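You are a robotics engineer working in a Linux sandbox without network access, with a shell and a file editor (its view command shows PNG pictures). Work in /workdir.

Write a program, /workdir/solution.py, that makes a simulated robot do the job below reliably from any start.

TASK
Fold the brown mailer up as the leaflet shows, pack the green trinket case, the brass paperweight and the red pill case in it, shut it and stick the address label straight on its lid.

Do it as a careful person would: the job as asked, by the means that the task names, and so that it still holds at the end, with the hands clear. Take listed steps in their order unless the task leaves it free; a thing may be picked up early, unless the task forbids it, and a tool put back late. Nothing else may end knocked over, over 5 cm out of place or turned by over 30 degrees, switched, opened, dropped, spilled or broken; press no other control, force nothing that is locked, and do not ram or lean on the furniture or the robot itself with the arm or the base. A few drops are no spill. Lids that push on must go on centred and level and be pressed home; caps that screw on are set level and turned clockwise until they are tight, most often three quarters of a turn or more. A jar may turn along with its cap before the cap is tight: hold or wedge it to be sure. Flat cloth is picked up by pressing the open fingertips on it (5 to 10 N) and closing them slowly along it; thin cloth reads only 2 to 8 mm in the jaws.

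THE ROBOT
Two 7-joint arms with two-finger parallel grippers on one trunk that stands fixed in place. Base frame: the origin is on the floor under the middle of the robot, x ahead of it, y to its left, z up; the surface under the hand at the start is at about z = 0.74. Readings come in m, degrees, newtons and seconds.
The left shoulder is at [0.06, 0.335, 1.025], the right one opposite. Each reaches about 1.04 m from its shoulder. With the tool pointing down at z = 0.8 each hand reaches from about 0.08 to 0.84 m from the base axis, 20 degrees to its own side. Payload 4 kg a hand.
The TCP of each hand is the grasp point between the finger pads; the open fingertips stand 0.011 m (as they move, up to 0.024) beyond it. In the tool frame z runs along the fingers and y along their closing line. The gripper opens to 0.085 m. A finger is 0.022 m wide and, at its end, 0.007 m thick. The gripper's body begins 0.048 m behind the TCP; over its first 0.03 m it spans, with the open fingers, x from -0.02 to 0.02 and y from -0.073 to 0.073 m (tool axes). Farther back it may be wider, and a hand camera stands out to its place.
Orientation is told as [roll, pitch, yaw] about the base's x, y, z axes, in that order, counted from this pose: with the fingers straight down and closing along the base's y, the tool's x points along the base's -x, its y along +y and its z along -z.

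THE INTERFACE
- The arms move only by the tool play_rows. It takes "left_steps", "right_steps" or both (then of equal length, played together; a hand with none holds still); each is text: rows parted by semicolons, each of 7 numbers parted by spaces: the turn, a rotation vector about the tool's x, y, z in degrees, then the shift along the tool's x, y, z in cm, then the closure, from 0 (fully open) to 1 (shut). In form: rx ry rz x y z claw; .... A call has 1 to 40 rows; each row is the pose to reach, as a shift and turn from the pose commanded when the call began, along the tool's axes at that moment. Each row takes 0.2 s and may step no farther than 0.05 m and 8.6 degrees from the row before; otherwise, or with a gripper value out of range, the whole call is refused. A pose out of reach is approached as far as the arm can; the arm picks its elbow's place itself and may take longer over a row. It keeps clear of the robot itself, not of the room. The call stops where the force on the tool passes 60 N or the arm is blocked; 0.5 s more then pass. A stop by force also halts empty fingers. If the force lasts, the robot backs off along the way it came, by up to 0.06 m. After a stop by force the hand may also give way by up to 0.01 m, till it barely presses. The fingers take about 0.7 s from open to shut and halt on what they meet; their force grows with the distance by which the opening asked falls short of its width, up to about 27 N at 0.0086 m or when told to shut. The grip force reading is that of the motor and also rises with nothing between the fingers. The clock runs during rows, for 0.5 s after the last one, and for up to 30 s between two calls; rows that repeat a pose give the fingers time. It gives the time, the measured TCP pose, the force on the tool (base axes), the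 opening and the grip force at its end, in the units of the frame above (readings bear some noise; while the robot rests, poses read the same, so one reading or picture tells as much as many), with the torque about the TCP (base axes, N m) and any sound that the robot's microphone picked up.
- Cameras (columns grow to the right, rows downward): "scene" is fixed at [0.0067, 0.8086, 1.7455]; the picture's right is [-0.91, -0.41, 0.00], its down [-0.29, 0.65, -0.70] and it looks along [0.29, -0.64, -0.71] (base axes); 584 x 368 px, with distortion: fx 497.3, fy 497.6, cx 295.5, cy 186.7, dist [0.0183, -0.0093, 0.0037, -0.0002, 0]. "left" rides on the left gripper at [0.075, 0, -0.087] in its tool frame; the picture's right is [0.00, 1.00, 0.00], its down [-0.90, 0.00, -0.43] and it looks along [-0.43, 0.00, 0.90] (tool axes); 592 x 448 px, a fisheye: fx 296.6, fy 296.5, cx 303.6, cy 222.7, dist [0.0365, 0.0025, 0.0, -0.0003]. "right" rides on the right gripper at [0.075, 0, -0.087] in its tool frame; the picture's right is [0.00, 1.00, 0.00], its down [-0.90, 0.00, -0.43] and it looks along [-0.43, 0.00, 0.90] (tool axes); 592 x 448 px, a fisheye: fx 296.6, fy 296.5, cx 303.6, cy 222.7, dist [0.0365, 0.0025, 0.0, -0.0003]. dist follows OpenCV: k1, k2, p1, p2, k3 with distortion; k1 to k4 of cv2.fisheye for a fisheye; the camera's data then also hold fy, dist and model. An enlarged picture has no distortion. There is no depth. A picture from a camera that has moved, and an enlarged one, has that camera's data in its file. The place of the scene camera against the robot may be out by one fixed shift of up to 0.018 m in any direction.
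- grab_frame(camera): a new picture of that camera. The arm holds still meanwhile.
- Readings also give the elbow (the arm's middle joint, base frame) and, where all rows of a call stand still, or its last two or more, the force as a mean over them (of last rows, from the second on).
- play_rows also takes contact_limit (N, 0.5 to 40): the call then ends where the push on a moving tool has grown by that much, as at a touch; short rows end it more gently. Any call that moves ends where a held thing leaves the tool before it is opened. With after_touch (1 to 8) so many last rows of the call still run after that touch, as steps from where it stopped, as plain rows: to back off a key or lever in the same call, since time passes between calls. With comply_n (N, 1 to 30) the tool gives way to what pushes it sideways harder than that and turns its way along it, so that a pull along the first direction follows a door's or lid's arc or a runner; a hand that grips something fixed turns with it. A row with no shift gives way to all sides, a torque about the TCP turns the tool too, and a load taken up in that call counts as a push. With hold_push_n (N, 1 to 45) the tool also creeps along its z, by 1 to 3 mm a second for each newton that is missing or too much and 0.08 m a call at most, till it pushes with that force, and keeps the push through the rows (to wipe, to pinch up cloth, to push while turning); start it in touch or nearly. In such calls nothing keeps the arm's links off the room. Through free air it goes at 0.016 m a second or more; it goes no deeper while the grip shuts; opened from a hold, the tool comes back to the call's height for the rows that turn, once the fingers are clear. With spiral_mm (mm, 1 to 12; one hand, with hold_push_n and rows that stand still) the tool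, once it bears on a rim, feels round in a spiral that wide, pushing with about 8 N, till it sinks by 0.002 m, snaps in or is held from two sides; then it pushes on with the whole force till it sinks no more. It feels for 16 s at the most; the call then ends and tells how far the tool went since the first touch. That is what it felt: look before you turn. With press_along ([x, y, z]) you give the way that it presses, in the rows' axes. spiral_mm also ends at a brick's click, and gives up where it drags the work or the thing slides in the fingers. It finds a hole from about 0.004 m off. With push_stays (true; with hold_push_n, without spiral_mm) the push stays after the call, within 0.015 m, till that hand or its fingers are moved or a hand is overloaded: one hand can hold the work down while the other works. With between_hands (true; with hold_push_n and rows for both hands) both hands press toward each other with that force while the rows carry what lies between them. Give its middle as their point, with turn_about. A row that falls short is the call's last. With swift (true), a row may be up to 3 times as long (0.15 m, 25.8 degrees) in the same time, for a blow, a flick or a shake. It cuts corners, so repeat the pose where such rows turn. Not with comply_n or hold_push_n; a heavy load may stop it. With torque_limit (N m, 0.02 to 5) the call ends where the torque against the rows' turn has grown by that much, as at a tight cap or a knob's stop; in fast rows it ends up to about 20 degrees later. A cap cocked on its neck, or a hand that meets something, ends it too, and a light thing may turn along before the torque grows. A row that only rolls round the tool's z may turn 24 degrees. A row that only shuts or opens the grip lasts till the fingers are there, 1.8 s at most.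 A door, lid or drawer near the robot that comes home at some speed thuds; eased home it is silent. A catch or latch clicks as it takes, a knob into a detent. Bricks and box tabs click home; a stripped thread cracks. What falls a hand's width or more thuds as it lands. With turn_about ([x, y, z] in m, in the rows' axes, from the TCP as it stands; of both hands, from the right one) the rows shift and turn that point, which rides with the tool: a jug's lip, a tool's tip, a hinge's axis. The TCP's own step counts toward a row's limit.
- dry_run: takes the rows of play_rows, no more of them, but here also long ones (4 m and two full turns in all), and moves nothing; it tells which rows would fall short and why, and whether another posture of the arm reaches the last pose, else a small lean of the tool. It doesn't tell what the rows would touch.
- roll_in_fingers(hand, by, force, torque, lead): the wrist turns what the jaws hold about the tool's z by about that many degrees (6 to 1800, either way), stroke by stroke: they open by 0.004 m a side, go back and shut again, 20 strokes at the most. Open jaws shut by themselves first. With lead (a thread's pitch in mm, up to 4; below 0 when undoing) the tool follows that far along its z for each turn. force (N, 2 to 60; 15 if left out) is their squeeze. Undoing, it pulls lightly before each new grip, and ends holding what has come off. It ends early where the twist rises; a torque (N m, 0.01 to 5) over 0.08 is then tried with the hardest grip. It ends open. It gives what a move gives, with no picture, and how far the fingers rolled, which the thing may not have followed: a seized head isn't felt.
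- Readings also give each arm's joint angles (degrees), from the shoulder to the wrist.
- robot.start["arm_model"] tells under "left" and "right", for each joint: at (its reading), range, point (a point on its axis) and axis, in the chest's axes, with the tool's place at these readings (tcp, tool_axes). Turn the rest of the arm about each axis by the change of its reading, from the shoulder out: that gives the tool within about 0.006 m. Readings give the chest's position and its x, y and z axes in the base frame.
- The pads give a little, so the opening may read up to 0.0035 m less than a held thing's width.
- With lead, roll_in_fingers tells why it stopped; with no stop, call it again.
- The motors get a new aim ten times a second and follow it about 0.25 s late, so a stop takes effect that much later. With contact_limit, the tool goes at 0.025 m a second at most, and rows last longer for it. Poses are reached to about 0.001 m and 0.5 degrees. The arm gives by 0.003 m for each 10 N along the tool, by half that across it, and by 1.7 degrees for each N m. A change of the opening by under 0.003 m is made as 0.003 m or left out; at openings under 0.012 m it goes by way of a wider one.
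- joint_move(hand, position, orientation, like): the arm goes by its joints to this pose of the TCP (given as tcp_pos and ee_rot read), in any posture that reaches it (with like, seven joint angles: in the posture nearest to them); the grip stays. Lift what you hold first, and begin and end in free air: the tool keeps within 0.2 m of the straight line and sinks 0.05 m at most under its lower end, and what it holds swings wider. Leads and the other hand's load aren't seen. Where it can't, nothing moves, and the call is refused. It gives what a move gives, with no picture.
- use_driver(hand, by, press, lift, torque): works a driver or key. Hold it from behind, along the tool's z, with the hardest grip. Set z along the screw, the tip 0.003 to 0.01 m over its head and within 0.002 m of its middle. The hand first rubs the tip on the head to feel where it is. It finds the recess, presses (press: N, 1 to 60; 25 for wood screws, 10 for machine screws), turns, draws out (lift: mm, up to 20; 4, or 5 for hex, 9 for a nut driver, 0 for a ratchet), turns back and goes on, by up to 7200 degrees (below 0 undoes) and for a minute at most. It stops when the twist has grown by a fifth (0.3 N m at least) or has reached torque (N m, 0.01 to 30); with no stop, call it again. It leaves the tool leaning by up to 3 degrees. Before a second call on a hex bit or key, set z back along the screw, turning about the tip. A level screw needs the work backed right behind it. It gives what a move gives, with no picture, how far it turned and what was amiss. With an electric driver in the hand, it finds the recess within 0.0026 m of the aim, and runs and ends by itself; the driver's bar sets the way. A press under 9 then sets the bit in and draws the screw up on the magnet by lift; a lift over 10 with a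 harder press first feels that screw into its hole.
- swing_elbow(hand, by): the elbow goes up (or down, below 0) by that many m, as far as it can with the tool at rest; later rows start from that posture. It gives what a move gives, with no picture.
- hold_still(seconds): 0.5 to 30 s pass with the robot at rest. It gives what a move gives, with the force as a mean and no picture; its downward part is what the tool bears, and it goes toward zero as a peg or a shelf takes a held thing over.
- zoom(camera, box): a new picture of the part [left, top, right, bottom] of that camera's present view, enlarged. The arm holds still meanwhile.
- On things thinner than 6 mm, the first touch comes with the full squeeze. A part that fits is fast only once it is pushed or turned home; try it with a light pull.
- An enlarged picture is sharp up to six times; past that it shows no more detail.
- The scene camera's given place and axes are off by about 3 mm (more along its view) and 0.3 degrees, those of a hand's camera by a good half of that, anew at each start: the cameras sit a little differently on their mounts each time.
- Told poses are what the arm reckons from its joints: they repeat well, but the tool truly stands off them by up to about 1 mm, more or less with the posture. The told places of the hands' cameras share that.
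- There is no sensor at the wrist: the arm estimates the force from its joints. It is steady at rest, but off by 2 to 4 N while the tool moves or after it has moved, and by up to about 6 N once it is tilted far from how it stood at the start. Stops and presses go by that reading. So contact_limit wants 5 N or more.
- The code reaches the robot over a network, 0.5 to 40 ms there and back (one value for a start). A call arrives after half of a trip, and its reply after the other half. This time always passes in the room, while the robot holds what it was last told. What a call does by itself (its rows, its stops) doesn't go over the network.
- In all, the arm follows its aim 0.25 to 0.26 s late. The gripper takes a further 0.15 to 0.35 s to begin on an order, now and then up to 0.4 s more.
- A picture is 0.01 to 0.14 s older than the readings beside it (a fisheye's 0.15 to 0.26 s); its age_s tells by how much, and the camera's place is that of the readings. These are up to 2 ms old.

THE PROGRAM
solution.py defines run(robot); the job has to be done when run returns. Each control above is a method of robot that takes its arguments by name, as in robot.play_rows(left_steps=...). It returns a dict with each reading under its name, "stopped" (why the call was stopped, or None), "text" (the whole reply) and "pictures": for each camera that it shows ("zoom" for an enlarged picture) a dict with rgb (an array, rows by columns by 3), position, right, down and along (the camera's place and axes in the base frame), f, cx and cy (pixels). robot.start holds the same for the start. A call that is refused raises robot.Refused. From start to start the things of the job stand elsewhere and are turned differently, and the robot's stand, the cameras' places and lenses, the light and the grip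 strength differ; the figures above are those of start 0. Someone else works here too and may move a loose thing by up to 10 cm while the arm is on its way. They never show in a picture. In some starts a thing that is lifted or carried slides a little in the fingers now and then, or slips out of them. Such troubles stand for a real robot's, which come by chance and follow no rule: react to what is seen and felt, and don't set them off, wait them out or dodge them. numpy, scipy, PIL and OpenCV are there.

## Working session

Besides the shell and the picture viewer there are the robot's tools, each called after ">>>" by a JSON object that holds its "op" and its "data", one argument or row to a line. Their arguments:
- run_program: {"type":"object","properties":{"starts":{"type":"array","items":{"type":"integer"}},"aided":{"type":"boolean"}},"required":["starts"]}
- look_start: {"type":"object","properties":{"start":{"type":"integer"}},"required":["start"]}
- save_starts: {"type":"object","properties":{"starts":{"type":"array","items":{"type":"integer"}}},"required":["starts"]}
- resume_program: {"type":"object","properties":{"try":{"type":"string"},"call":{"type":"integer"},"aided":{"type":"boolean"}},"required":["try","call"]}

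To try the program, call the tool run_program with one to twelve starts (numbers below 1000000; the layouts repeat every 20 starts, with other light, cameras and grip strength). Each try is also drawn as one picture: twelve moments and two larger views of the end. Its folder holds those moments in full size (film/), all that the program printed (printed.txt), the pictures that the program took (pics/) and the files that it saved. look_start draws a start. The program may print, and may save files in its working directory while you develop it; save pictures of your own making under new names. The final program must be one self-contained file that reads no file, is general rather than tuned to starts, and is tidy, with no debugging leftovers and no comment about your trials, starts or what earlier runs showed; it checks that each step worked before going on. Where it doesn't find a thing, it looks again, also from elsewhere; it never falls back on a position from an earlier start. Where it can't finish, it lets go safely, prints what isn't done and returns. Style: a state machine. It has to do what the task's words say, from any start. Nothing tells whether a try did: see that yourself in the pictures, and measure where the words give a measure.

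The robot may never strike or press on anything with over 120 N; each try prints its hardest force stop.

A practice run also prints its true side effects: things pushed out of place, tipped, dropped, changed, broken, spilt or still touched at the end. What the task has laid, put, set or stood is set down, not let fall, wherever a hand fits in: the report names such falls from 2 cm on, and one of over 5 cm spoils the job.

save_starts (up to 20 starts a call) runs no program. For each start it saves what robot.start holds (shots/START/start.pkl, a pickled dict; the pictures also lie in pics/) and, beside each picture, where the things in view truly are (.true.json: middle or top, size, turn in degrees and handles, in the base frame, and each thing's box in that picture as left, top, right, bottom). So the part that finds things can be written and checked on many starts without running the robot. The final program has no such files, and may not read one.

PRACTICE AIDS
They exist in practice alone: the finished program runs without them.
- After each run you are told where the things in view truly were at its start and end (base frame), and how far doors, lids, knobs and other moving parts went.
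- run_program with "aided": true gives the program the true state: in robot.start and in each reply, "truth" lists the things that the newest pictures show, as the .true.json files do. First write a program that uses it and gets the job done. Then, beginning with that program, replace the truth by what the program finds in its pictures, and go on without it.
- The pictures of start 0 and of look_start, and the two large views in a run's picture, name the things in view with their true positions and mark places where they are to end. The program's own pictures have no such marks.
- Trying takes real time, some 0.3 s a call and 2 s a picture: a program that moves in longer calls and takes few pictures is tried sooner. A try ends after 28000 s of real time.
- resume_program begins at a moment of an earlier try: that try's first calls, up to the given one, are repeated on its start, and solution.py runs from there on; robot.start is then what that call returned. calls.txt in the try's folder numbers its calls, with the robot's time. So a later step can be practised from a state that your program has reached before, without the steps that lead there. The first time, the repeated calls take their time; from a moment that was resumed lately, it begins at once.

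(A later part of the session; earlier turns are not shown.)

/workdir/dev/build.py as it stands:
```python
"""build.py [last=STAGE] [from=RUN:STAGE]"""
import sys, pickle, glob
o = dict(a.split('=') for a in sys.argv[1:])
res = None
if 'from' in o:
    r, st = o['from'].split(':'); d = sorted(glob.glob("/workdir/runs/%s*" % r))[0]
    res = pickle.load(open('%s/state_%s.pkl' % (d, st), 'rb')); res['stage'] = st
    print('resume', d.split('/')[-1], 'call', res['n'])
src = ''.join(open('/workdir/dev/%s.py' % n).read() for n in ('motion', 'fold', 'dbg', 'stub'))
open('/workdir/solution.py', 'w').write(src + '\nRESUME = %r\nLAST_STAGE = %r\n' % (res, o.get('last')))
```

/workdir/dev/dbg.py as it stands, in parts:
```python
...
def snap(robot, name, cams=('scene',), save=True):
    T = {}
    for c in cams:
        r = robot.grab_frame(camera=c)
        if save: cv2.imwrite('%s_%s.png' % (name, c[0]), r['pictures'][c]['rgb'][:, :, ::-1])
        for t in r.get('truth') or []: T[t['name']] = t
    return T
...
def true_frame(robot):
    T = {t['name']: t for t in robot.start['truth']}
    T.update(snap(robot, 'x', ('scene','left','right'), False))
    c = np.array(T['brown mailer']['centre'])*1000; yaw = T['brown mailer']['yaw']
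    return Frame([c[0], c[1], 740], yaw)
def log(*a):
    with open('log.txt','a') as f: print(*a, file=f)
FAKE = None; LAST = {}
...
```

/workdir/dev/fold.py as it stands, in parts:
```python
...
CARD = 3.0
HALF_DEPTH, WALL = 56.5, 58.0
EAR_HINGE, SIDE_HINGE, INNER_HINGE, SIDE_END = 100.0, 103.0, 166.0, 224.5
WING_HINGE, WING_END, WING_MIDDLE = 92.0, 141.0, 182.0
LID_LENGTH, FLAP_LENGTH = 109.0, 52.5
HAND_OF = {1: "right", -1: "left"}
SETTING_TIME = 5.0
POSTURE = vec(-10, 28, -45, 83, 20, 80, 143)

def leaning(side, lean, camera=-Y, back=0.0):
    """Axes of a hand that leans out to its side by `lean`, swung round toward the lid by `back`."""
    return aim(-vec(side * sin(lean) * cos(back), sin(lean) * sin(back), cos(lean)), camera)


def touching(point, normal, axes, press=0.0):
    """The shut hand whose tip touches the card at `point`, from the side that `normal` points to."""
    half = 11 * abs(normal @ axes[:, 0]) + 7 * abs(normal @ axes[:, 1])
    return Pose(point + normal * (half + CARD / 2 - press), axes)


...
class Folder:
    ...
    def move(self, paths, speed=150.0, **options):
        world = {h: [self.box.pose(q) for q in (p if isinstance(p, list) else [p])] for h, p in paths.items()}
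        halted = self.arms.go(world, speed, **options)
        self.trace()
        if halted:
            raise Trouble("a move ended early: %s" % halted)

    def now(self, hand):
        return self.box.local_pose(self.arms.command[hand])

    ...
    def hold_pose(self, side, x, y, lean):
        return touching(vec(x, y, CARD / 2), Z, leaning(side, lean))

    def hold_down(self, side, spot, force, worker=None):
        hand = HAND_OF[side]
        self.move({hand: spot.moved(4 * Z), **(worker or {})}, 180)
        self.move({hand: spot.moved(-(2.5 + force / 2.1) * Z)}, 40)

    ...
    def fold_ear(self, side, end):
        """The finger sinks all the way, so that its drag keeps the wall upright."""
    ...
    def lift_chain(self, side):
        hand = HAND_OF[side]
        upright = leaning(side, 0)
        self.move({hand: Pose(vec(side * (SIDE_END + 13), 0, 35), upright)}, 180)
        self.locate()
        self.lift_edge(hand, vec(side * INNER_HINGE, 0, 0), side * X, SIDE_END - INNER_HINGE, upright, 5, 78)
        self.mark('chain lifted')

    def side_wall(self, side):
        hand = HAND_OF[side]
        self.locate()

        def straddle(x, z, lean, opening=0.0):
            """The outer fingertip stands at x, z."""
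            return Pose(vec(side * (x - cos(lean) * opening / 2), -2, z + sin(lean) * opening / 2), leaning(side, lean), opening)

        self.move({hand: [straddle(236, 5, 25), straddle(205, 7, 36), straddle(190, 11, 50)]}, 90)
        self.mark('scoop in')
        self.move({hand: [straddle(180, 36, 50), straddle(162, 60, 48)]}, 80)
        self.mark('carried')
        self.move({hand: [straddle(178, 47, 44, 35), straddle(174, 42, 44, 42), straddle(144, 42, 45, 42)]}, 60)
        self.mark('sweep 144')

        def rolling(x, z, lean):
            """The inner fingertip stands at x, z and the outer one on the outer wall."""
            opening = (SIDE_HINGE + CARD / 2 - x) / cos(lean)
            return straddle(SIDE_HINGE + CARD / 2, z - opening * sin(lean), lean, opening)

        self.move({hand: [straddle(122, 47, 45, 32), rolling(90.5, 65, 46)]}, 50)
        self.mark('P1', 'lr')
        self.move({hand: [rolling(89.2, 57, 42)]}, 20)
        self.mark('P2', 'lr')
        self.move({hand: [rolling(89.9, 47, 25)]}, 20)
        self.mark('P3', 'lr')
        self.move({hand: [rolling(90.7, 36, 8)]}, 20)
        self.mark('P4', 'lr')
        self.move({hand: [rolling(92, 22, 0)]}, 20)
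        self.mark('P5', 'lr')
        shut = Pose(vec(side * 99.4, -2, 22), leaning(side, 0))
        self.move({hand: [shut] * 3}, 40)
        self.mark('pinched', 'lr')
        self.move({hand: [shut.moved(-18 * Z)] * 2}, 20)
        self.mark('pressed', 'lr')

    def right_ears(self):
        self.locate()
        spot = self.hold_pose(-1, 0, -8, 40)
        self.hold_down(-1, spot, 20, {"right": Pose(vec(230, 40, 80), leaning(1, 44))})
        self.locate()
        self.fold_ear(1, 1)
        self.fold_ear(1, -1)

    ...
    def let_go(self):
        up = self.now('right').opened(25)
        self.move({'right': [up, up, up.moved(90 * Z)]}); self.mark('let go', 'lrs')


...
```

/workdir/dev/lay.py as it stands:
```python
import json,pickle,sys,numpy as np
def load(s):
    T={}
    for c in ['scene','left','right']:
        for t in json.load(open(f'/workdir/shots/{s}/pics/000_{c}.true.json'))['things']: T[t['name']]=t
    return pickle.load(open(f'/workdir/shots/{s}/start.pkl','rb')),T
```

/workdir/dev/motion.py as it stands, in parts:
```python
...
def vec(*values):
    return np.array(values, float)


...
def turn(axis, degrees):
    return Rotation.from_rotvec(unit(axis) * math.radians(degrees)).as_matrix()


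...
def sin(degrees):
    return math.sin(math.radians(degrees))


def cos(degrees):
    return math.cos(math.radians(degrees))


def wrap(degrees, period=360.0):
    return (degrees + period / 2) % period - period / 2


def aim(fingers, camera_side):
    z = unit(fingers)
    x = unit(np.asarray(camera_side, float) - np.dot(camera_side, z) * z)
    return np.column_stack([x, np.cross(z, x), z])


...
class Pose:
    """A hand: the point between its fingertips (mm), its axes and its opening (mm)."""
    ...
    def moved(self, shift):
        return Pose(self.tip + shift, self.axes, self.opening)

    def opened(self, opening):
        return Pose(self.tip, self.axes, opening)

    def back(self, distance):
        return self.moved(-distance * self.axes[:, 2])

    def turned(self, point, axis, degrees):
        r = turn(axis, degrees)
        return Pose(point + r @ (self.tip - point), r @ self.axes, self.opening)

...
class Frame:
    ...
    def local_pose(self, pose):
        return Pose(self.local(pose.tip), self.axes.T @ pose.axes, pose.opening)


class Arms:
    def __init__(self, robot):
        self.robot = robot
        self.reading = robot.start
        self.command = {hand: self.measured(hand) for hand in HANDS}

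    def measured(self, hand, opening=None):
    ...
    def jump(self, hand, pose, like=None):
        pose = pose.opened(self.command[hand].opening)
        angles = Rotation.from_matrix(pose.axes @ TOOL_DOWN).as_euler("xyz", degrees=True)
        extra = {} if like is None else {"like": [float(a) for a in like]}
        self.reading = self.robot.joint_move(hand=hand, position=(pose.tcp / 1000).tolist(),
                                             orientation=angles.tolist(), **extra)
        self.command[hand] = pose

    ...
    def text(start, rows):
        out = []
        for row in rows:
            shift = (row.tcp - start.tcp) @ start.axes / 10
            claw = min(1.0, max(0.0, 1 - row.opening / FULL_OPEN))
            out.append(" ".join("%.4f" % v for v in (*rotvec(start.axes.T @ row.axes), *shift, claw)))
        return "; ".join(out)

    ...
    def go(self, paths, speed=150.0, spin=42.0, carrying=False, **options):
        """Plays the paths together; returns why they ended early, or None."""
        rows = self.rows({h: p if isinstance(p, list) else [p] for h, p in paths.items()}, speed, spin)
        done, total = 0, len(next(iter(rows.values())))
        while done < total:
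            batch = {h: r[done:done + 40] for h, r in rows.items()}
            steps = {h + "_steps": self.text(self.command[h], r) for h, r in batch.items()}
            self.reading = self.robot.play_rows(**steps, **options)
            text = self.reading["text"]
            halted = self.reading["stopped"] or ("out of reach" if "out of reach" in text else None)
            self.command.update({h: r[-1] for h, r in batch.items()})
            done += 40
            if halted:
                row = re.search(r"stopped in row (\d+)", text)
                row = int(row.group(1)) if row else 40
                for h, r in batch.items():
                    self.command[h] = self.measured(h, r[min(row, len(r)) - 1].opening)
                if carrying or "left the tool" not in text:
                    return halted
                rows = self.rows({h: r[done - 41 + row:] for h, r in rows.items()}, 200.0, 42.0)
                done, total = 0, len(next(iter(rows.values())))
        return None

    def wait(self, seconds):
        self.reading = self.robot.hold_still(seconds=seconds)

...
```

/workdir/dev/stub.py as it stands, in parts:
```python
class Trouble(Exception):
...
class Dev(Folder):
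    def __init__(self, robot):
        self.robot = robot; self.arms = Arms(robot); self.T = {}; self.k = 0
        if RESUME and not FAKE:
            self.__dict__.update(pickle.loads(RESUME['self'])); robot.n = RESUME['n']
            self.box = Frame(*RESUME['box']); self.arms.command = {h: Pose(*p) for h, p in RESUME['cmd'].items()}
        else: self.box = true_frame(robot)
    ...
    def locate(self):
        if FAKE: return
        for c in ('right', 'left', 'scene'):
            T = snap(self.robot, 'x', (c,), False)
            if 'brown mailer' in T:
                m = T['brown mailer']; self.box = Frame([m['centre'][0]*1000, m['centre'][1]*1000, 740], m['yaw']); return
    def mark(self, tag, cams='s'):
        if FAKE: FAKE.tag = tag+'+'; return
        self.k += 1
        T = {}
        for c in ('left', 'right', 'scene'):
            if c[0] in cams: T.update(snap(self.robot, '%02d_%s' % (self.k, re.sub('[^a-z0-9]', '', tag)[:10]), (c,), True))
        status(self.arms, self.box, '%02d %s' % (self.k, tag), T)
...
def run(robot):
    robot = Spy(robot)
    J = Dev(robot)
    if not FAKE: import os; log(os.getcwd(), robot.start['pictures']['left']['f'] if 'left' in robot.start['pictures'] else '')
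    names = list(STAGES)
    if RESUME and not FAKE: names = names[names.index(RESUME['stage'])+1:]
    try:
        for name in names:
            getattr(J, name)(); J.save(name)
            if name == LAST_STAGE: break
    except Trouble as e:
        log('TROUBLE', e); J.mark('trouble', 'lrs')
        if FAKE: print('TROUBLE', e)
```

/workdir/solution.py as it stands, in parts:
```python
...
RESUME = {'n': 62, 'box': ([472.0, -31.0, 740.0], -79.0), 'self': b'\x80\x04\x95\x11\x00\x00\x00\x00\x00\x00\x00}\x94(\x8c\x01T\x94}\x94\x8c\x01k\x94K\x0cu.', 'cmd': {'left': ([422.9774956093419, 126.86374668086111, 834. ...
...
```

```bash
cd /workdir && cat > dev/L <<'E'
#!/bin/bash
# L run : compact log
for f in /workdir/runs/$1*/log.txt; do echo "== $(basename $(dirname $f))"; grep -v '^/workdir' $f | sed -E "s/ t0$//; ${2:+s/ ($2)=-?[0-9]+//g;}" | cut -c1-${W:-200}; done
E
chmod +x dev/L; dev/L 023 'lfe|lbe|rW'
```

```text
== 023_start17
#70 13 ear over t=107 L[0,-8,5] e[1,0,9] F[-7,-3,20] R[75,28,15] e[1,0,0] F[0,0,-3] FW=92 BW=86 rfe=-40 rbe=151 |465,-35,741 y-75
#72 14 ear done t=109 R[180,14,45] e[0,0,0] F[0,1,-2] FW=92 BW=85 rbe=87 |465,-35,741 y-75
#76 15 ear over t=118 R[75,-28,16] e[1,0,0] F[1,2,-1] FW=90 BW=85 rfe=148 rbe=87 |465,-35,741 y-74
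#78 16 ear done t=121 R[180,-14,45] e[0,0,0] F[0,3,-1] FW=89 BW=85 rfe=85 rbe=87 |465,-35,741 y-74
#84 17 lifted 0.6 t=126 L[0,-8,5] e[1,0,9] F[-6,-2,20] R[185,0,53] e[1,0,0] F[2,0,0] FW=89 BW=85 rfe=85 rbe=87 rT=17 rI=62 |465,-35,741 y-74
#86 18 chain lifted t=128 L[0,-8,5] e[1,0,9] F[-6,-2,20] R[239,-1,53] e[-1,-1,0] F[-2,-1,0] FW=89 BW=85 rfe=85 rbe=87 rT=5 rI=28 |465,-35,741 y-74
#89 19 scoop in t=130 R[190,-2,12] e[0,0,1] F[1,1,-2] FW=89 BW=85 rfe=85 rbe=87 rO=5 rT=7 rI=32 |465,-35,741 y-74
#91 20 carried t=131 R[161,-2,60] e[-1,0,0] F[2,1,-3] FW=89 BW=85 rfe=85 rbe=87 rO=35 rT=11 rI=41 |465,-35,741 y-74
#93 21 sweep 144 t=133 R[128,-2,58] e[-1,0,1] F[3,1,4] w42.9 FW=88 BW=85 rfe=87 rbe=87 rO=65 rT=18 rI=61 |465,-35,741 y-74
#96 22 P1 t=134 R[97,-2,60] e[-1,0,2] F[3,1,5] w21.3 FW=88 BW=84 rfe=90 rbe=90 rO=90 rT=14 rI=70 |465,-35,741 y-74
#99 23 P2 t=135 R[96,-2,54] e[-1,0,3] F[4,1,6] w21.3 FW=88 BW=84 rfe=90 rbe=90 rO=90 rT=20 rI=94 |465,-35,741 y-74
   #100 play_rows ['stopped in row 3 (right hand): the held thing left the tool; the commanded pose is now the measured one']
#103 24 P3 t=138 R[97,-2,44] e[0,0,1] F[-1,1,-1] w17.2 FW=88 BW=85 rfe=89 rO=89 rT=11 rI=134 |465,-36,741 y-74
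#106 25 P4 t=140 R[97,-1,40] e[0,1,5] F[1,-1,6] w16.1 FW=88 BW=85 rfe=90 rbe=90 rO=90 rT=17 rI=137 |465,-36,741 y-74
#109 26 P5 t=141 R[98,1,30] e[0,3,8] F[2,-2,9] w14.8 FW=88 BW=85 rfe=90 rbe=90 rO=90 rT=38 rI=129 |466,-36,741 y-74
#112 27 pinched t=143 R[101,1,28] e[1,3,6] F[2,2,5] w10.4 FW=88 BW=86 rfe=90 rbe=90 rO=90 rT=52 rI=125 |466,-36,741 y-74
#115 28 pressed t=145 R[101,2,17] e[2,4,13] F[3,-1,20] w9.1 FW=89 BW=86 rfe=90 rbe=90 rO=90 rT=60 rI=120 |466,-36,741 y-74
#119 29 let go t=148 R[99,-1,95] e[0,1,1] F[2,1,-3] w25.2 FW=89 BW=85 rfe=86 rbe=87 rO=52 rT=30 rI=77 |468,-41,741 y-73
```

```bash
cd /workdir && python3 - <<'E'
import cv2,numpy as np
d='runs/023_start17/'
rows=[]
for c,box in (('r',(200,130,400,400)),('l',(0,130,200,400))):
    rows.append(np.hstack([cv2.resize(cv2.imread(d+n+'_%s.png'%c)[box[1]:box[3],box[0]:box[2]],None,fx=1.7,fy=1.7,interpolation=cv2.INTER_CUBIC) for n in ('22_p1','23_p2','24_p3','25_p4','26_p5')] if False else [cv2.resize(cv2.imread(d+n+'_%s.png'%c)[box[1]:box[3],box[0]:box[2]],None,fx=1.7,fy=1.7,interpolation=cv2.INTER_CUBIC) for n in ('22_1','23_2','24_3','25_4','26_5')]))
im=np.vstack(rows); im=(255*(im/255.)**0.7).astype(np.uint8)
cv2.imwrite('v.png',im)
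E
ls runs/023_start17 | head -30 | tr '\n' ' '
```

```text
13_earover_s.png 14_eardone_s.png 15_earover_s.png 16_eardone_s.png 17_lifted06_s.png 18_chainlifte_s.png 19_scoopin_s.png 20_carried_s.png 21_sweep144_s.png 22_1_l.png 22_1_r.png 23_2_l.png 23_2_r.png 24_3_l.png 24_3_r.png 25_4_l.png 25_4_r.png 26_5_l.png 26_5_r.png 27_pinched_l.png 27_pinched_r.png 28_pressed_l.png 28_pressed_r.png 29_letgo_l.png 29_letgo_r.png 29_letgo_s.png calls.txt film film.png log.txt 
```

View /workdir/v.png

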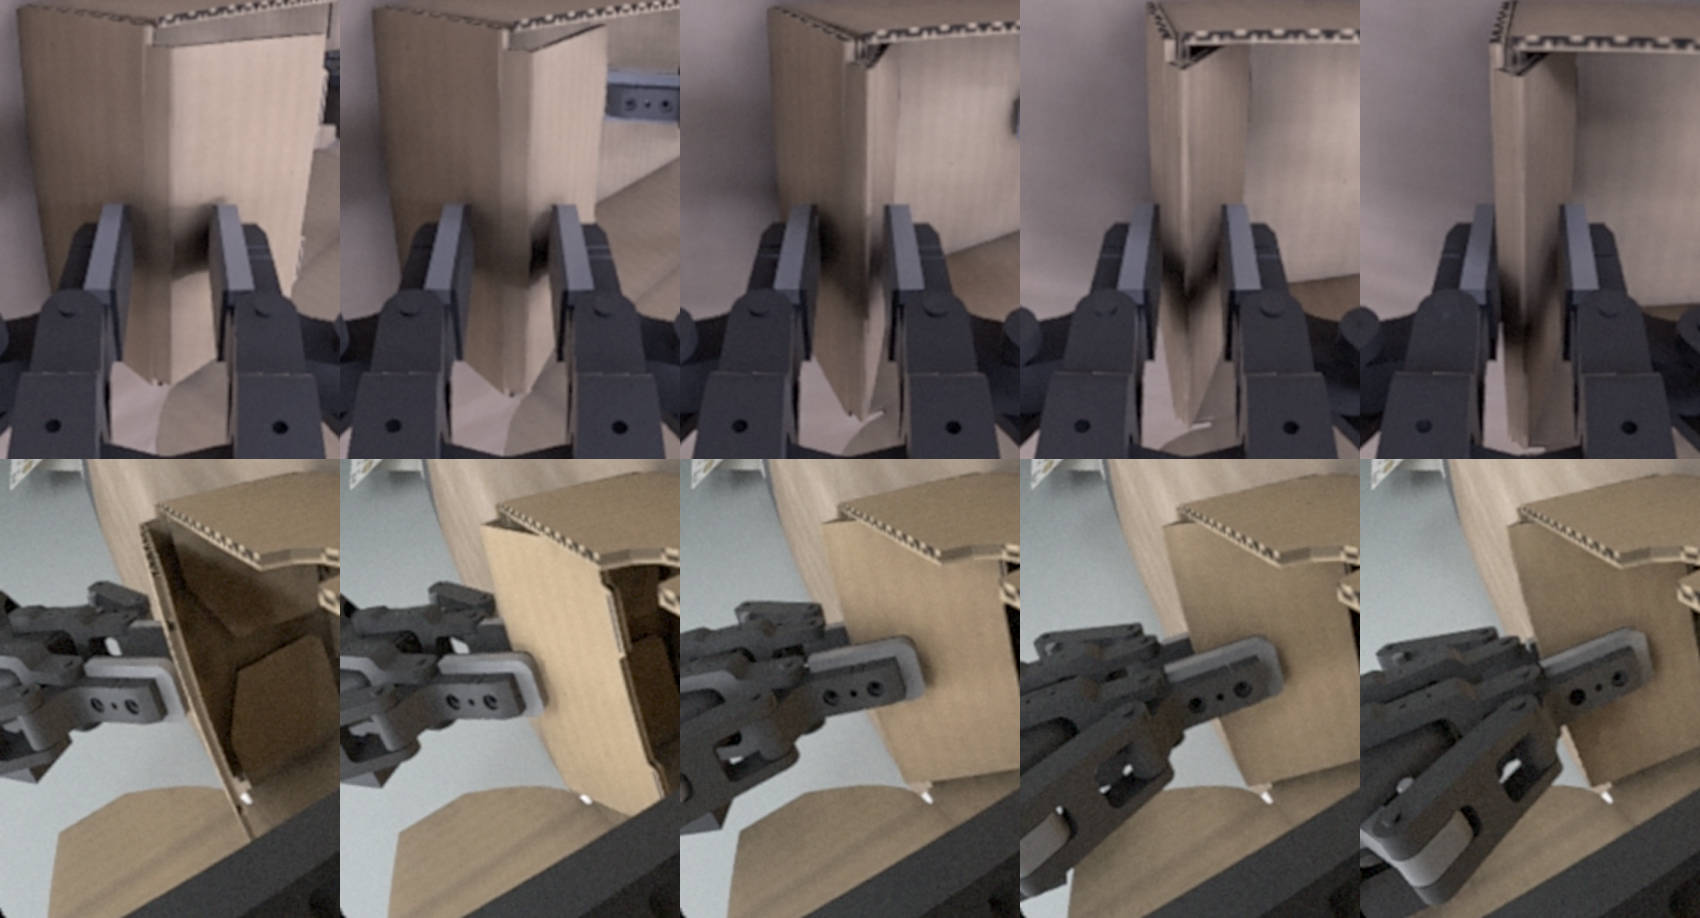

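```bash
cd /workdir
python3 - <<'E'
s=open('dev/fold.py').read()
a=s.index("\n        def rolling(x, z, lean):"); b=s.index("    def right_ears")
s=s[:a]+'''        self.move({hand: [straddle(122, 43, 45, 36), straddle(106, 41, 46, 31)]}, 50)
        self.move({hand: [straddle(105, 41, 34, 25), straddle(104.5, 40, 20, 22), straddle(105, 33, 3, 18)]}, 40)
        self.mark('rolled', 'lr')

        def pressing(depth, opening):
            axes = turn(X, PALM_TILT) @ leaning(side, 0)
            edge = vec(side * (SIDE_HINGE + CARD / 2 - 5.2), -36, WALL + CARD - depth)
            return Pose(edge + PALM * axes[:, 2] - 20 * axes[:, 0], axes, opening)

        self.move({hand: [pressing(-12, 14)]}, 40)
        self.mark('tilted', 'lr')
        self.move({hand: [pressing(0, 13)]}, 20)
        self.mark('d0', 'l')
        self.move({hand: [pressing(6, 13)]}, 20)
        self.mark('d6', 'l')
        self.move({hand: [pressing(12, 13)]}, 20)
        self.mark('d12', 'lr')
        self.move({hand: [pressing(12, 0)] * 3}, 20)
        self.mark('pinched', 'lr')
        self.move({hand: [pressing(18, 0)] * 2}, 20)
        self.mark('d18', 'l')

'''+s[b:]
s=s.replace("SETTING_TIME = 5.0","SETTING_TIME = 5.0\nPALM, PALM_TILT = 72.0, 38.0")
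s=s.replace("up.moved(90 * Z)","up.back(60)")
open('dev/fold.py','w').write(s)
E
python3 dev/build.py && python3 dev/fake.py -a 17 | tr ']' '\n' | tail -9;  POSE=465,-240,-90 python3 dev/fake.py 17; python3 dev/build.py from=023:right_chain
```

```text
 sweep 144+[j:r7=28 hh=46 aa=116 tab:l=11
 rolled+[j:r4=11 hh=40 aa=111 tab:l=11
 tilted+[j:r4=11 hh=40 aa=110 tab:l=11
 d0+[j:r4=11 hh=39 aa=109 tab:l=11
 d6+[j:r4=11 hh=39 aa=108 tab:l=11
 d12+[j:r4=11 hh=40 aa=108 tab:l=11
 pinched+[j:r4=11 hh=40 aa=108 tab:l=11
 d18+[j:r4=5 hh=37 aa=108 tab:l=11

17 t=122 lifted 0.0+[hh=8] bw done+[j:r7=2] rolled+[ERR r6 j:r4=0] tilted+[ERR r7 j:r4=0] d0+[ERR r7 j:r4=0] d6+[ERR r6 j:r4=0] d12+[ERR r6 j:r4=0] pinched+[ERR r6 j:r4=0] d18+[ERR r23 j:r4=0]
resume 023_start17 call 86
```

```bash
cd /workdir && sed -i 's/up.back(60)/up.moved(70 * Z)/' dev/fold.py && python3 dev/build.py from=023:right_chain
```

```text
resume 023_start17 call 86
```

>>> {"op": "resume_program", "data": {
  "try": "023_start17",
  "call": 86,
  "aided": true
}}

```text
start 17: the program ran to its end; ended at 150 s after 31 calls; force stops 0; side effects: order box is still touched; picture: runs/024_start17/film.png
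truly, at the start (base frame, m): brown mailer middle [0.465, -0.03, 0.741], turned -80.0 degrees; green trinket case middle [0.428, -0.292, 0.748], turned 169.0 degrees; brown mailer inside top [0.469, -0.029, 0.743], turned -80.0 degrees; brass paperweight middle [0.452, -0.435, 0.748], turned 36.0 degrees; red pill case middle [0.613, -0.27, 0.749], turned -16.0 degrees; address label middle [0.355, 0.284, 0.815], turned -108.0 degrees; brown mailer left outer wall middle [0.442, 0.1, 0.741], turned to -0.0 degrees (shut 90.0, open 0.0); brown mailer left wall top middle [0.436, 0.132, 0.741], turned to 0.0 degrees (shut 90.0, open 0.0); brown mailer right inner wall middle [0.5, -0.224, 0.741], turned to 0.0 degrees (shut 90.0, open 0.0); brown mailer left back ear middle [0.526, 0.108, 0.741], turned to 0.0 degrees (shut 90.0, open 0.0); brown mailer left inner wall middle [0.43, 0.163, 0.741], turned to 0.0 degrees (shut 90.0, open 0.0); brown mailer left front ear middle [0.36, 0.078, 0.741], turned to -0.0 degrees (shut 90.0, open 0.0); label dispenser middle [0.426, 0.261, 0.782], turned -108.0 degrees; brown mailer right wall top middle [0.494, -0.192, 0.741], turned to 0.0 degrees (shut 90.0, open 0.0); brown mailer back wall middle [0.55, -0.015, 0.741], turned to -0.0 degrees (shut 90.0, open 0.0); brown mailer front wall middle [0.381, -0.045, 0.741], turned to 0.0 degrees (shut 90.0, open 0.0)
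truly, at the end (base frame, m): brown mailer middle [0.471, -0.036, 0.741], turned -73.0 degrees; green trinket case middle [0.428, -0.292, 0.748], turned 169.0 degrees; brown mailer inside top [0.475, -0.035, 0.743], turned -73.0 degrees; brass paperweight middle [0.452, -0.435, 0.748], turned 36.0 degrees; red pill case middle [0.613, -0.27, 0.749], turned -16.0 degrees; address label middle [0.355, 0.284, 0.815], turned -108.0 degrees; brown mailer right wall top middle [0.501, -0.132, 0.799], turned to 90.6 degrees (shut 90.0, open 0.0); brown mailer front wall middle [0.417, -0.053, 0.77], turned to 88.5 degrees (shut 90.0, open 0.0); brown mailer right inner wall middle [0.5, -0.128, 0.771], turned to 88.7 degrees (shut 90.0, open 0.0); brown mailer right outer wall middle [0.502, -0.135, 0.771], turned to 89.5 degrees (shut 90.0, open 0.0); brown mailer right back ear middle [0.533, -0.122, 0.77], turned to 89.5 degrees (shut 90.0, open 0.0); brown mailer right lid wing middle [0.562, -0.126, 0.855], turned to 1.8 degrees (shut 90.0, open 0.0); brown mailer right front ear middle [0.471, -0.141, 0.77], turned to 89.5 degrees (shut 90.0, open 0.0); brown mailer back wall middle [0.527, -0.019, 0.771], turned to 87.6 degrees (shut 90.0, open 0.0); brown mailer lid middle [0.529, -0.018, 0.854], turned to 0.6 degrees (shut 90.0, open 0.0); brown mailer left outer wall middle [0.432, 0.09, 0.742], turned to 0.3 degrees (shut 90.0, open 0.0)
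truly, parts that move: brown mailer left outer wall turns from 90 (shut) to 0 (open) degrees: -0 at the start, -0 to 0.4 on the way, 0.3 at the end; brown mailer left wall top turns from 90 (shut) to 0 (open) degrees: 0 at the start, 0 to 0 on the way, -0 at the end; brown mailer right inner wall turns from 90 (shut) to 0 (open) degrees: 0 at the start, 0 to 136 on the way, 88.7 at the end; brown mailer left back ear turns from 90 (shut) to 0 (open) degrees: 0 at the start, -15.1 to 0 on the way, -15.1 at the end; brown mailer left inner wall turns from 90 (shut) to 0 (open) degrees: 0 at the start, -0.1 to 0 on the way, -0.1 at the end; brown mailer left front ear turns from 90 (shut) to 0 (open) degrees: -0 at the start, -39.7 to -0 on the way, -39.7 at the end; brown mailer right wall top turns from 90 (shut) to 0 (open) degrees: 0 at the start, 0 to 90.6 on the way, 90.6 at the end; brown mailer back wall turns from 90 (shut) to 0 (open) degrees: -0 at the start, -0 to 87.6 on the way, 87.6 at the end
```

```bash
cd /workdir && dev/L 024 'lfe|lbe|rW'
```

```text
== 024_start17
#89 19 scoop in t=130 L[1,-8,5] e[2,0,9] F[-7,-2,20] R[190,-2,11] e[0,0,0] F[0,0,-1] FW=89 BW=85 rfe=85 rbe=87 rO=5 rT=7 rI=32 |465,-35,741 y-74
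#91 20 carried t=131 R[162,-3,60] e[0,-1,0] F[2,-1,-4] FW=89 BW=85 rfe=85 rbe=87 rO=33 rT=12 rI=43 |465,-35,741 y-74
#93 21 sweep 144 t=133 R[129,-2,58] e[0,0,1] F[1,1,3] w42.9 FW=88 BW=85 rfe=87 rbe=87 rO=62 rT=18 rI=64 |465,-35,741 y-74
#97 22 rolled t=136 R[96,-2,36] e[0,0,2] F[1,0,6] w18.7 FW=88 BW=85 rfe=90 rbe=90 rO=90 rT=18 rI=136 |465,-35,741 y-74
#100 23 tilted t=138 R[98,21,30] e[-1,-3,1] F[0,-4,4] w15.1 FW=88 BW=85 rfe=90 rbe=90 rO=90 rT=42 rI=127 |470,-35,741 y-72
#102 24 d0 t=140 R[99,24,20] e[-1,0,3] F[1,-1,4] w14.3 FW=88 BW=85 rfe=90 rbe=90 rO=90 rT=48 rI=125 |470,-35,741 y-72
   #103 play_rows ['stopped in row 2 (right hand): the held thing left the tool; the commanded pose is now the measured one']
#105 25 d6 t=143 R[101,25,14] e[1,1,3] F[3,1,7] w23.1 FW=88 BW=85 rfe=90 rbe=90 rO=90 rT=54 rI=115 |471,-37,741 y-72
#108 26 d12 t=144 R[101,25,13] e[1,1,9] F[5,-2,18] w14.3 FW=88 BW=85 rfe=90 rbe=90 rO=90 rT=56 rI=118 |471,-37,741 y-72
#111 27 pinched t=146 R[103,25,13] e[3,1,8] F[5,-3,18] w9.9 FW=88 BW=85 rfe=90 rbe=90 rO=90 rT=59 rI=121 |471,-37,741 y-72
#113 28 d18 t=147 R[103,25,13] e[3,1,14] F[6,-5,28] w9.9 FW=88 BW=85 rfe=90 rbe=90 rO=90 rT=60 rI=120 |471,-36,741 y-72
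   #114 play_rows ['heard: click, click']
#117 29 let go t=150 R[100,25,69] e[1,1,0] F[0,1,-3] w25.5 FW=88 BW=88 rfe=90 rbe=90 rO=90 rT=91 rI=89 |471,-36,741 y-73
```

```bash
cd /workdir
python3 - <<'E'
s=open('dev/fold.py').read()
a=s.index("    def side_wall(self, side):")
s=s[:a]+'''    def side_wall(self, side):
        hand = HAND_OF[side]
        self.locate()

        def straddle(x, z, lean, opening=0.0, tilt=0.0):
            """The outer fingertip stands at x, z."""
            axes = turn(Y, side * lean) @ turn(X, tilt) @ leaning(side, 0)
            tip = vec(side * (x - cos(lean) * opening / 2), 22, z + sin(lean) * opening / 2)
            return Pose(tip, axes, opening).back(7 * sin(tilt))

        self.move({hand: [straddle(236, 5, 25), straddle(205, 7, 36), straddle(190, 11, 50)]}, 90)
        self.move({hand: [straddle(180, 36, 50), straddle(162, 60, 48)]}, 80)
        self.move({hand: [straddle(178, 47, 44, 35), straddle(174, 42, 44, 42), straddle(144, 42, 45, 42),
                          straddle(122, 43, 45, 36), straddle(106, 41, 46, 31)]}, 60)
        self.mark('swept')
        self.move({hand: [straddle(105, 41, 34, 25, 12), straddle(104.5, 39, 20, 22, 26), straddle(105, 30, 4, 18, PALM_TILT),
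                          straddle(105.5, 20, 0, 14, PALM_TILT)]}, 40)
        self.mark('rolled', 'lr')
        for depth, opening in ((14, 14), (14, 0), (14, 17), (18, 14), (18, 0), (18, 17)):
            pose = Pose(vec(side * 99.4, 26, 12 - depth), straddle(0, 0, 0, 0, PALM_TILT).axes, opening)
            self.arms.clicks = 0
            self.move({hand: [pose] * 2}, 30)
            self.mark('press %d %d' % (depth, opening), 'l' if side > 0 else 'r')
            if self.arms.clicks:
                break
        free = Pose(vec(side * 99.4, 24, 24), pose.axes, 24)
        self.move({hand: [free, free, free.moved(vec(0, -25, 60)), self.ready(side).opened(24)]}, 120)
        self.mark('wall done', 'lrs')

    def ready(self, side):
        return Pose(vec(side * 185, -25, 140), leaning(side, 25))

    def hold_floor(self, side, worker=None):
        spot = self.hold_pose(side, side * 28, -12, 12)
        self.move({HAND_OF[side]: spot.moved(95 * Z)}, 200)
        self.hold_down(side, spot, 20, worker)

    def leave_floor(self, side):
        spot = self.now(HAND_OF[side])
        self.move({HAND_OF[side]: [Pose(vec(*spot.tip[:2], 100), spot.axes), self.ready(side)]}, 200)

    def hold_rim(self, side):
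        spot = Pose(vec(side * (SIDE_HINGE - 0.5), -22, WALL + CARD + 2), leaning(side, 36))
        self.move({HAND_OF[side]: spot.moved(20 * Z)}, 200)
        self.hold_down(side, spot, 15)

    def leave_rim(self, side):
        spot = self.now(HAND_OF[side])
        self.move({HAND_OF[side]: [spot.moved(25 * Z), self.ready(side)]}, 200)

    def dev_shift(self):
        self.locate()
        self.move({"left": [self.now("left").moved(16 * Z), self.now("left").moved(16 * Z).back(115), self.ready(-1)]}, 200)
        grip = Pose(vec(99.4, -8, 35), leaning(1, 0), 25)
        self.move({"right": [grip.moved(45 * Z), grip, grip.opened(0), grip.opened(0)]}, 120)
        grip = grip.moved(vec(92, -10, 0)).turned(vec(99.4 + 92, -10, 0), Z, -8)
        self.move({"right": [grip.opened(0), grip, grip, grip.moved(60 * Z)]}, 80)
        self.locate()
        self.mark('shifted')

    def left_ears(self):
        self.hold_floor(1)
        self.locate()
        self.fold_ear(-1, 1)
        self.fold_ear(-1, -1)

    def left_chain(self):
        self.lift_chain(-1)

    def left_wall(self):
        self.side_wall(-1)

    def carry_item(self, name, spot, tilt):
        width, height = ITEMS[name]
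        centre, yaw = self.find_item(name)
        here = Frame(centre, self.box.yaw if yaw is None else self.box.yaw + wrap(yaw - self.box.yaw + 35, 180) - 35)
        grip = Pose(vec(0, 4 * sin(tilt), 5 + 7 * sin(tilt)), turn(X, tilt) @ leaning(1, 0))
        pick = self.box.local_pose(here.pose(grip))
        wide = pick.opened(width + 22)
        self.move({"right": [wide.moved(100 * Z), wide]}, 180)
        self.move({"right": [pick] * 2})
        self.mark('gripped')
        place = grip.moved(vec(*spot, CARD))
        self.move({"right": [pick.moved(80 * Z), place.moved(77 * Z), place.moved(8 * Z)]}, 150, carrying=True)
        self.mark('carried', 'lr')
        self.move({"right": place.moved(-1 * Z)}, 30)
        free = place.opened(width + 6)
        self.move({"right": [free, free, free.back(25), free.back(25).moved(60 * Z)]}, 120)
        self.mark('placed', 'r')

    def pack(self):
        self.leave_floor(1)
        self.locate()
        self.carry_item("green trinket case", (-36, 0), 8)
        self.carry_item("brass paperweight", (31, 26), 22)
        self.carry_item("red pill case", (29, -25), 0)
        self.move({"right": self.ready(1)}, 200)

    def fold_wing(self, side):
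        hand = HAND_OF[side]
        self.hold_rim(-side)
        self.locate()
        hinge = vec(side * WING_HINGE, HALF_DEPTH + 3, 0)

        def at(angle, radius=38.0):
            along = side * X * cos(angle) - Y * sin(angle)
            normal = side * X * sin(angle) + Y * cos(angle)
            return touching(hinge + 106 * Z + along * radius - Y * 9 * cos(angle), normal, leaning(side, 58))

        behind = at(0).moved(32 * Y)
        self.move({hand: [behind.moved(vec(side * 55, -45, 25)), behind.moved(vec(side * 45, 0, 20)), behind]}, 180)
        self.move({hand: [at(a) for a in (0, 25, 50, 75, 100, 125, 150, 170)]}, 110)
        self.mark('wing over', 'lrs')
        self.arms.wait(SETTING_TIME)
        self.mark('wing set')
        self.move({hand: [at(140), at(105), at(85, 46), at(85, 72), self.ready(side)]}, 140)
        self.mark('wing done', 'lrs')

    def right_wing(self):
        self.fold_wing(1)
        self.leave_rim(-1)

    def left_wing(self):
        self.fold_wing(-1)

    def lid_axes(self, lid, flap):
        """The flap's crease and the directions of lid and flap, for a lid that leans forward by `lid` from upright."""
        along = vec(0, -sin(lid), cos(lid))
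        return vec(0, HALF_DEPTH + 2, WALL + CARD / 2) + LID_LENGTH * along, along, vec(0, -sin(lid + flap), cos(lid + flap))

    def bend_flap(self):
        self.locate()

        def holding(lid, flap, opening=0.0):
            crease, _, along = self.lid_axes(lid, flap)
            return Pose(crease + 20 * along - 20 * X, aim(-along, X), opening)

        wide = holding(-2, 0, 50)
        self.move({"left": [Pose(vec(-150, 10, 240), leaning(-1, 10, X - Y)), wide.back(55), wide]}, 180)
        self.mark('flap in', 'ls')
        self.move({"left": [holding(-2, 0)] * 3})
        self.move({"left": [holding(-2 - 0.2 * b, b) for b in (20, 40, 60, 80, 100, 114)]}, 120)
        self.mark('flap over', 'lrs')
        self.arms.wait(SETTING_TIME)
        self.move({"left": [holding(-10, 95), holding(8, 72), holding(8, 72, 30), holding(8, 72, 30), holding(8, 72, 30).back(50)]}, 120)
        self.mark('flap bent', 'lrs')

    def shut_lid(self):
        def cornering(lid, flap, radius, tilt):
            """One fingertip bears on the flap, the other on the lid."""
            crease, up, along = self.lid_axes(lid, flap)
            front = crease + radius * along + CARD / 2 * np.cross(X, along) - 20 * X
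            line, outward = vec(0, cos(tilt), sin(tilt)), np.cross(up, X) * -1
            outward = vec(0, cos(lid), sin(lid))
            front = crease + radius * along + CARD / 2 * vec(0, cos(lid + flap), sin(lid + flap)) - 20 * X
            opening = ((crease - front) @ outward + CARD / 2) / (line @ outward)
            return Pose(front + line * opening / 2, aim(np.cross(line, X), X), opening)

        first = cornering(25, 78, 40, -5)
        self.move({"left": [Pose(vec(-20, -30, 235), aim(-Z + 0.5 * Y, X), 55), first.opened(55).moved(vec(0, 22, 45)),
                            first.opened(55).moved(vec(0, 14, 8)), first]}, 140)
        self.mark('c0', 'lrs')
        for step in ((40, 82, 40, 4), (52, 95, 40, 14), (59, 108, 40, 22), (64, 109, 38, 24), (71, 103, 26, 24)):
            self.move({"left": cornering(*step)}, 50)
            self.mark('c %d %d' % step[:2], 'lr')
        last = self.now("left")
        self.move({"left": [last.opened(last.opening + 6).back(4), Pose(vec(-20, -35, 125), aim(-Z, X), 30), Pose(vec(-20, -38, 110), aim(-Z, X))]}, 100)
        self.mark('above', 'lrs')
        self.move({"left": Pose(vec(-20, -44, 66), aim(-Z, X))}, 50)
        self.mark('down', 'lr')
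        self.move({"left": Pose(vec(-20, -44, 54), aim(-Z, X))}, 30)
        self.mark('pressed', 'lr')
        self.move({"left": Pose(vec(-20, -44, 140), aim(-Z, X))}, 100)
        self.mark('shut', 'lrs')


ITEMS = {"green trinket case": (40, 17), "brass paperweight": (44, 17), "red pill case": (48, 18)}
STAGES = ['let_go', 'dev_shift', 'left_ears', 'left_chain', 'left_wall', 'pack', 'right_wing', 'left_wing', 'bend_flap', 'shut_lid']
'''
s=s.replace("PALM, PALM_TILT = 72.0, 38.0","PALM_TILT = 42.0")
open('dev/fold.py','w').write(s)
s=open('dev/motion.py').read()
s=s.replace('''            text = self.reading["text"]
''','''            text = self.reading["text"]
            self.clicks += sum(line.count("click") for line in text.split("\\n") if line.startswith("heard"))
''').replace("        self.reading = robot.start\n","        self.reading = robot.start\n        self.clicks = 0\n")
open('dev/motion.py','w').write(s)
s=open('dev/stub.py').read()
s=s.replace("    def mark(self",'''    def find_item(self, name):
        for c in ('right', 'left', 'scene'):
            T = FAKE.T if FAKE else snap(self.robot, 'x', (c,), False)
            if name in T:
                t = T[name]; return vec(t['centre'][0]*1000, t['centre'][1]*1000, 740), t['yaw'] if 'green' in name else None
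        raise Trouble('no ' + name)
    def mark(self''',1)
s=s.replace("        if RESUME and not FAKE:\n            self.__dict__","        if FAKE and RESUME:\n            self.box = true_frame(robot)\n            for h, p in RESUME['cmd'].items(): self.arms.command[h] = self.arms.command[h].opened(p[2]); self.arms.jump(h, self.box.pose(Frame(*RESUME['box']).local_pose(Pose(*p))), POSTURE)\n        elif RESUME:\n            self.__dict__")
s=s.replace("if RESUME and not FAKE: names =","if RESUME: names =")
open('dev/stub.py','w').write(s)
E
python3 dev/build.py from=024:let_go && POSE=470,-125,-80 python3 dev/fake.py -a 17 | tr ']' '\n' | cut -c1-80
```

```text
resume 024_start17 call 117
17 t=156 [j:r4=3 hh=17 aa=118 tab:l=11
 shifted+[j:r7=26 hh=67 aa=146 tab:r=17
 ear over+[j:l7=14 hh=84 aa=160 tab:l=14
 ear done+[j:l4=0 hh=67 aa=143 tab:r=17
 lifted 0.0+[j:r7=34 hh=132 aa=171 tab:r=17
 chain lifted+[j:l7=12 hh=67 aa=168 tab:l=13
 swept+[j:l4=23 hh=18 aa=74 tab:r=17
 rolled+[j:l7=32 hh=18 aa=74 tab:l=13
 press 14 14+[j:l7=32 hh=22 aa=75 tab:l=13
 press 14 0+[j:l7=32 hh=20 aa=75 tab:l=13
 press 14 17+[j:l7=32 hh=22 aa=76 tab:l=13
 press 18 14+[j:l7=32 hh=23 aa=76 tab:l=13
 press 18 0+[j:l7=32 hh=22 aa=76 tab:l=13
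 press 18 17+[j:l7=2 hh=18 aa=73 tab:l=15
 wall done+[j:r7=7 hh=147 aa=212 tab:r=22
 gripped+[j:r4=11 hh=67 aa=114 tab:r=31
 carried+[j:r4=21 hh=60 aa=114 tab:r=22
 placed+[j:l7=2 hh=94 aa=148 tab:r=20
 wing set+[j:l7=18 hh=171 aa=298 tab:r=61
 wing done+[j:l7=3 hh=120 aa=182 tab:r=61
 flap in+[j:l6=31 hh=23 aa=119 tab:r=61
 flap over+[j:l4=49 hh=23 aa=84 tab:r=61
 flap bent+[j:l6=32 hh=83 aa=83 tab:r=61
 c0+[j:l6=46 hh=61 aa=134 tab:r=61
 c 40 82+[j:l6=59 hh=41 aa=127 tab:r=61
 c 52 95+[j:l4=58 hh=33 aa=126 tab:r=61
 c 59 108+[j:l4=57 hh=30 aa=125 tab:r=61
 c 64 109+[j:l4=56 hh=32 aa=128 tab:r=61
 c 71 103+[j:l6=52 hh=34 aa=129 tab:r=61
 above+[j:l6=55 hh=24 aa=118 tab:r=61
 down+[j:l6=61 hh=23 aa=116 tab:r=61
 pressed+[j:l6=50 hh=26 aa=119 tab:r=61
```

```bash
cd /workdir && sed -i 's/return Pose(vec(side \* 185, -25, 140), leaning(side, 25))/return Pose(vec(side * 185, -25, 140), leaning(side, 25, -Y - 0.4 * side * X))/' dev/fold.py && python3 dev/build.py from=024:let_go
```

```text
resume 024_start17 call 117
```

>>> {"op": "resume_program", "data": {
  "try": "024_start17",
  "call": 117,
  "aided": true
}}

```text
start 17: the program ran to its end; ended at 328 s after 165 calls; force stops 0; side effects: order box right dust is still touched; picture: runs/025_start17/film.png
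truly, at the start (base frame, m): brown mailer middle [0.465, -0.03, 0.741], turned -80.0 degrees; green trinket case middle [0.428, -0.292, 0.748], turned 169.0 degrees; brown mailer inside top [0.469, -0.029, 0.743], turned -80.0 degrees; brass paperweight middle [0.452, -0.435, 0.748], turned 36.0 degrees; red pill case middle [0.613, -0.27, 0.749], turned -16.0 degrees; address label middle [0.355, 0.284, 0.815], turned -108.0 degrees; brown mailer left outer wall middle [0.442, 0.1, 0.741], turned to -0.0 degrees (shut 90.0, open 0.0); brown mailer left wall top middle [0.436, 0.132, 0.741], turned to 0.0 degrees (shut 90.0, open 0.0); brown mailer right inner wall middle [0.5, -0.224, 0.741], turned to 0.0 degrees (shut 90.0, open 0.0); brown mailer left back ear middle [0.526, 0.108, 0.741], turned to 0.0 degrees (shut 90.0, open 0.0); brown mailer left inner wall middle [0.43, 0.163, 0.741], turned to 0.0 degrees (shut 90.0, open 0.0); brown mailer left front ear middle [0.36, 0.078, 0.741], turned to -0.0 degrees (shut 90.0, open 0.0); label dispenser middle [0.426, 0.261, 0.782], turned -108.0 degrees; brown mailer right wall top middle [0.494, -0.192, 0.741], turned to 0.0 degrees (shut 90.0, open 0.0); brown mailer back wall middle [0.55, -0.015, 0.741], turned to -0.0 degrees (shut 90.0, open 0.0); brown mailer front wall middle [0.381, -0.045, 0.741], turned to 0.0 degrees (shut 90.0, open 0.0)
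truly, at the end (base frame, m): brown mailer middle [0.456, -0.137, 0.741], turned -79.0 degrees; green trinket case middle [0.456, -0.092, 0.751], turned -84.0 degrees; brown mailer inside top [0.46, -0.136, 0.743], turned -79.0 degrees; brass paperweight middle [0.492, -0.16, 0.751], turned 40.0 degrees; red pill case middle [0.427, -0.15, 0.752], turned -20.0 degrees; address label middle [0.355, 0.284, 0.815], turned -108.0 degrees; brown mailer right lid wing middle [0.511, -0.237, 0.852], turned to 34.0 degrees (shut 90.0, open 0.0); brown mailer right wall top middle [0.476, -0.235, 0.8], turned to 87.6 degrees (shut 90.0, open 0.0); brown mailer right outer wall middle [0.477, -0.238, 0.771], turned to 89.5 degrees (shut 90.0, open 0.0); brown mailer right inner wall middle [0.475, -0.231, 0.771], turned to 91.7 degrees (shut 90.0, open 0.0); brown mailer tuck flap middle [0.469, -0.134, 0.916], turned to 59.4 degrees (shut 90.0, open 0.0); brown mailer right front ear middle [0.444, -0.241, 0.77], turned to 89.5 degrees (shut 90.0, open 0.0); brown mailer lid middle [0.501, -0.128, 0.854], turned to 9.1 degrees (shut 90.0, open 0.0); brown mailer back wall middle [0.511, -0.126, 0.771], turned to 90.9 degrees (shut 90.0, open 0.0); brown mailer front wall middle [0.4, -0.148, 0.77], turned to 88.3 degrees (shut 90.0, open 0.0); brown mailer left lid wing middle [0.479, -0.017, 0.854], turned to 1.3 degrees (shut 90.0, open 0.0)
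truly, parts that move: brown mailer left outer wall turns from 90 (shut) to 0 (open) degrees: -0 at the start, -0 to 0.4 on the way, 0 at the end; brown mailer left wall top turns from 90 (shut) to 0 (open) degrees: 0 at the start, 0 to 0.1 on the way, 0.1 at the end; brown mailer right inner wall turns from 90 (shut) to 0 (open) degrees: 0 at the start, 0 to 136 on the way, 91.7 at the end; brown mailer left back ear turns from 90 (shut) to 0 (open) degrees: 0 at the start, -15 to 150.4 on the way, 86.6 at the end; brown mailer left inner wall turns from 90 (shut) to 0 (open) degrees: 0 at the start, -0.1 to 0 on the way, -0 at the end; brown mailer left front ear turns from 90 (shut) to 0 (open) degrees: -0 at the start, -39.7 to 150.4 on the way, 86.4 at the end; brown mailer right wall top turns from 90 (shut) to 0 (open) degrees: 0 at the start, 0 to 90.7 on the way, 87.6 at the end; brown mailer back wall turns from 90 (shut) to 0 (open) degrees: -0 at the start, -0 to 91.3 on the way, 90.9 at the end
```

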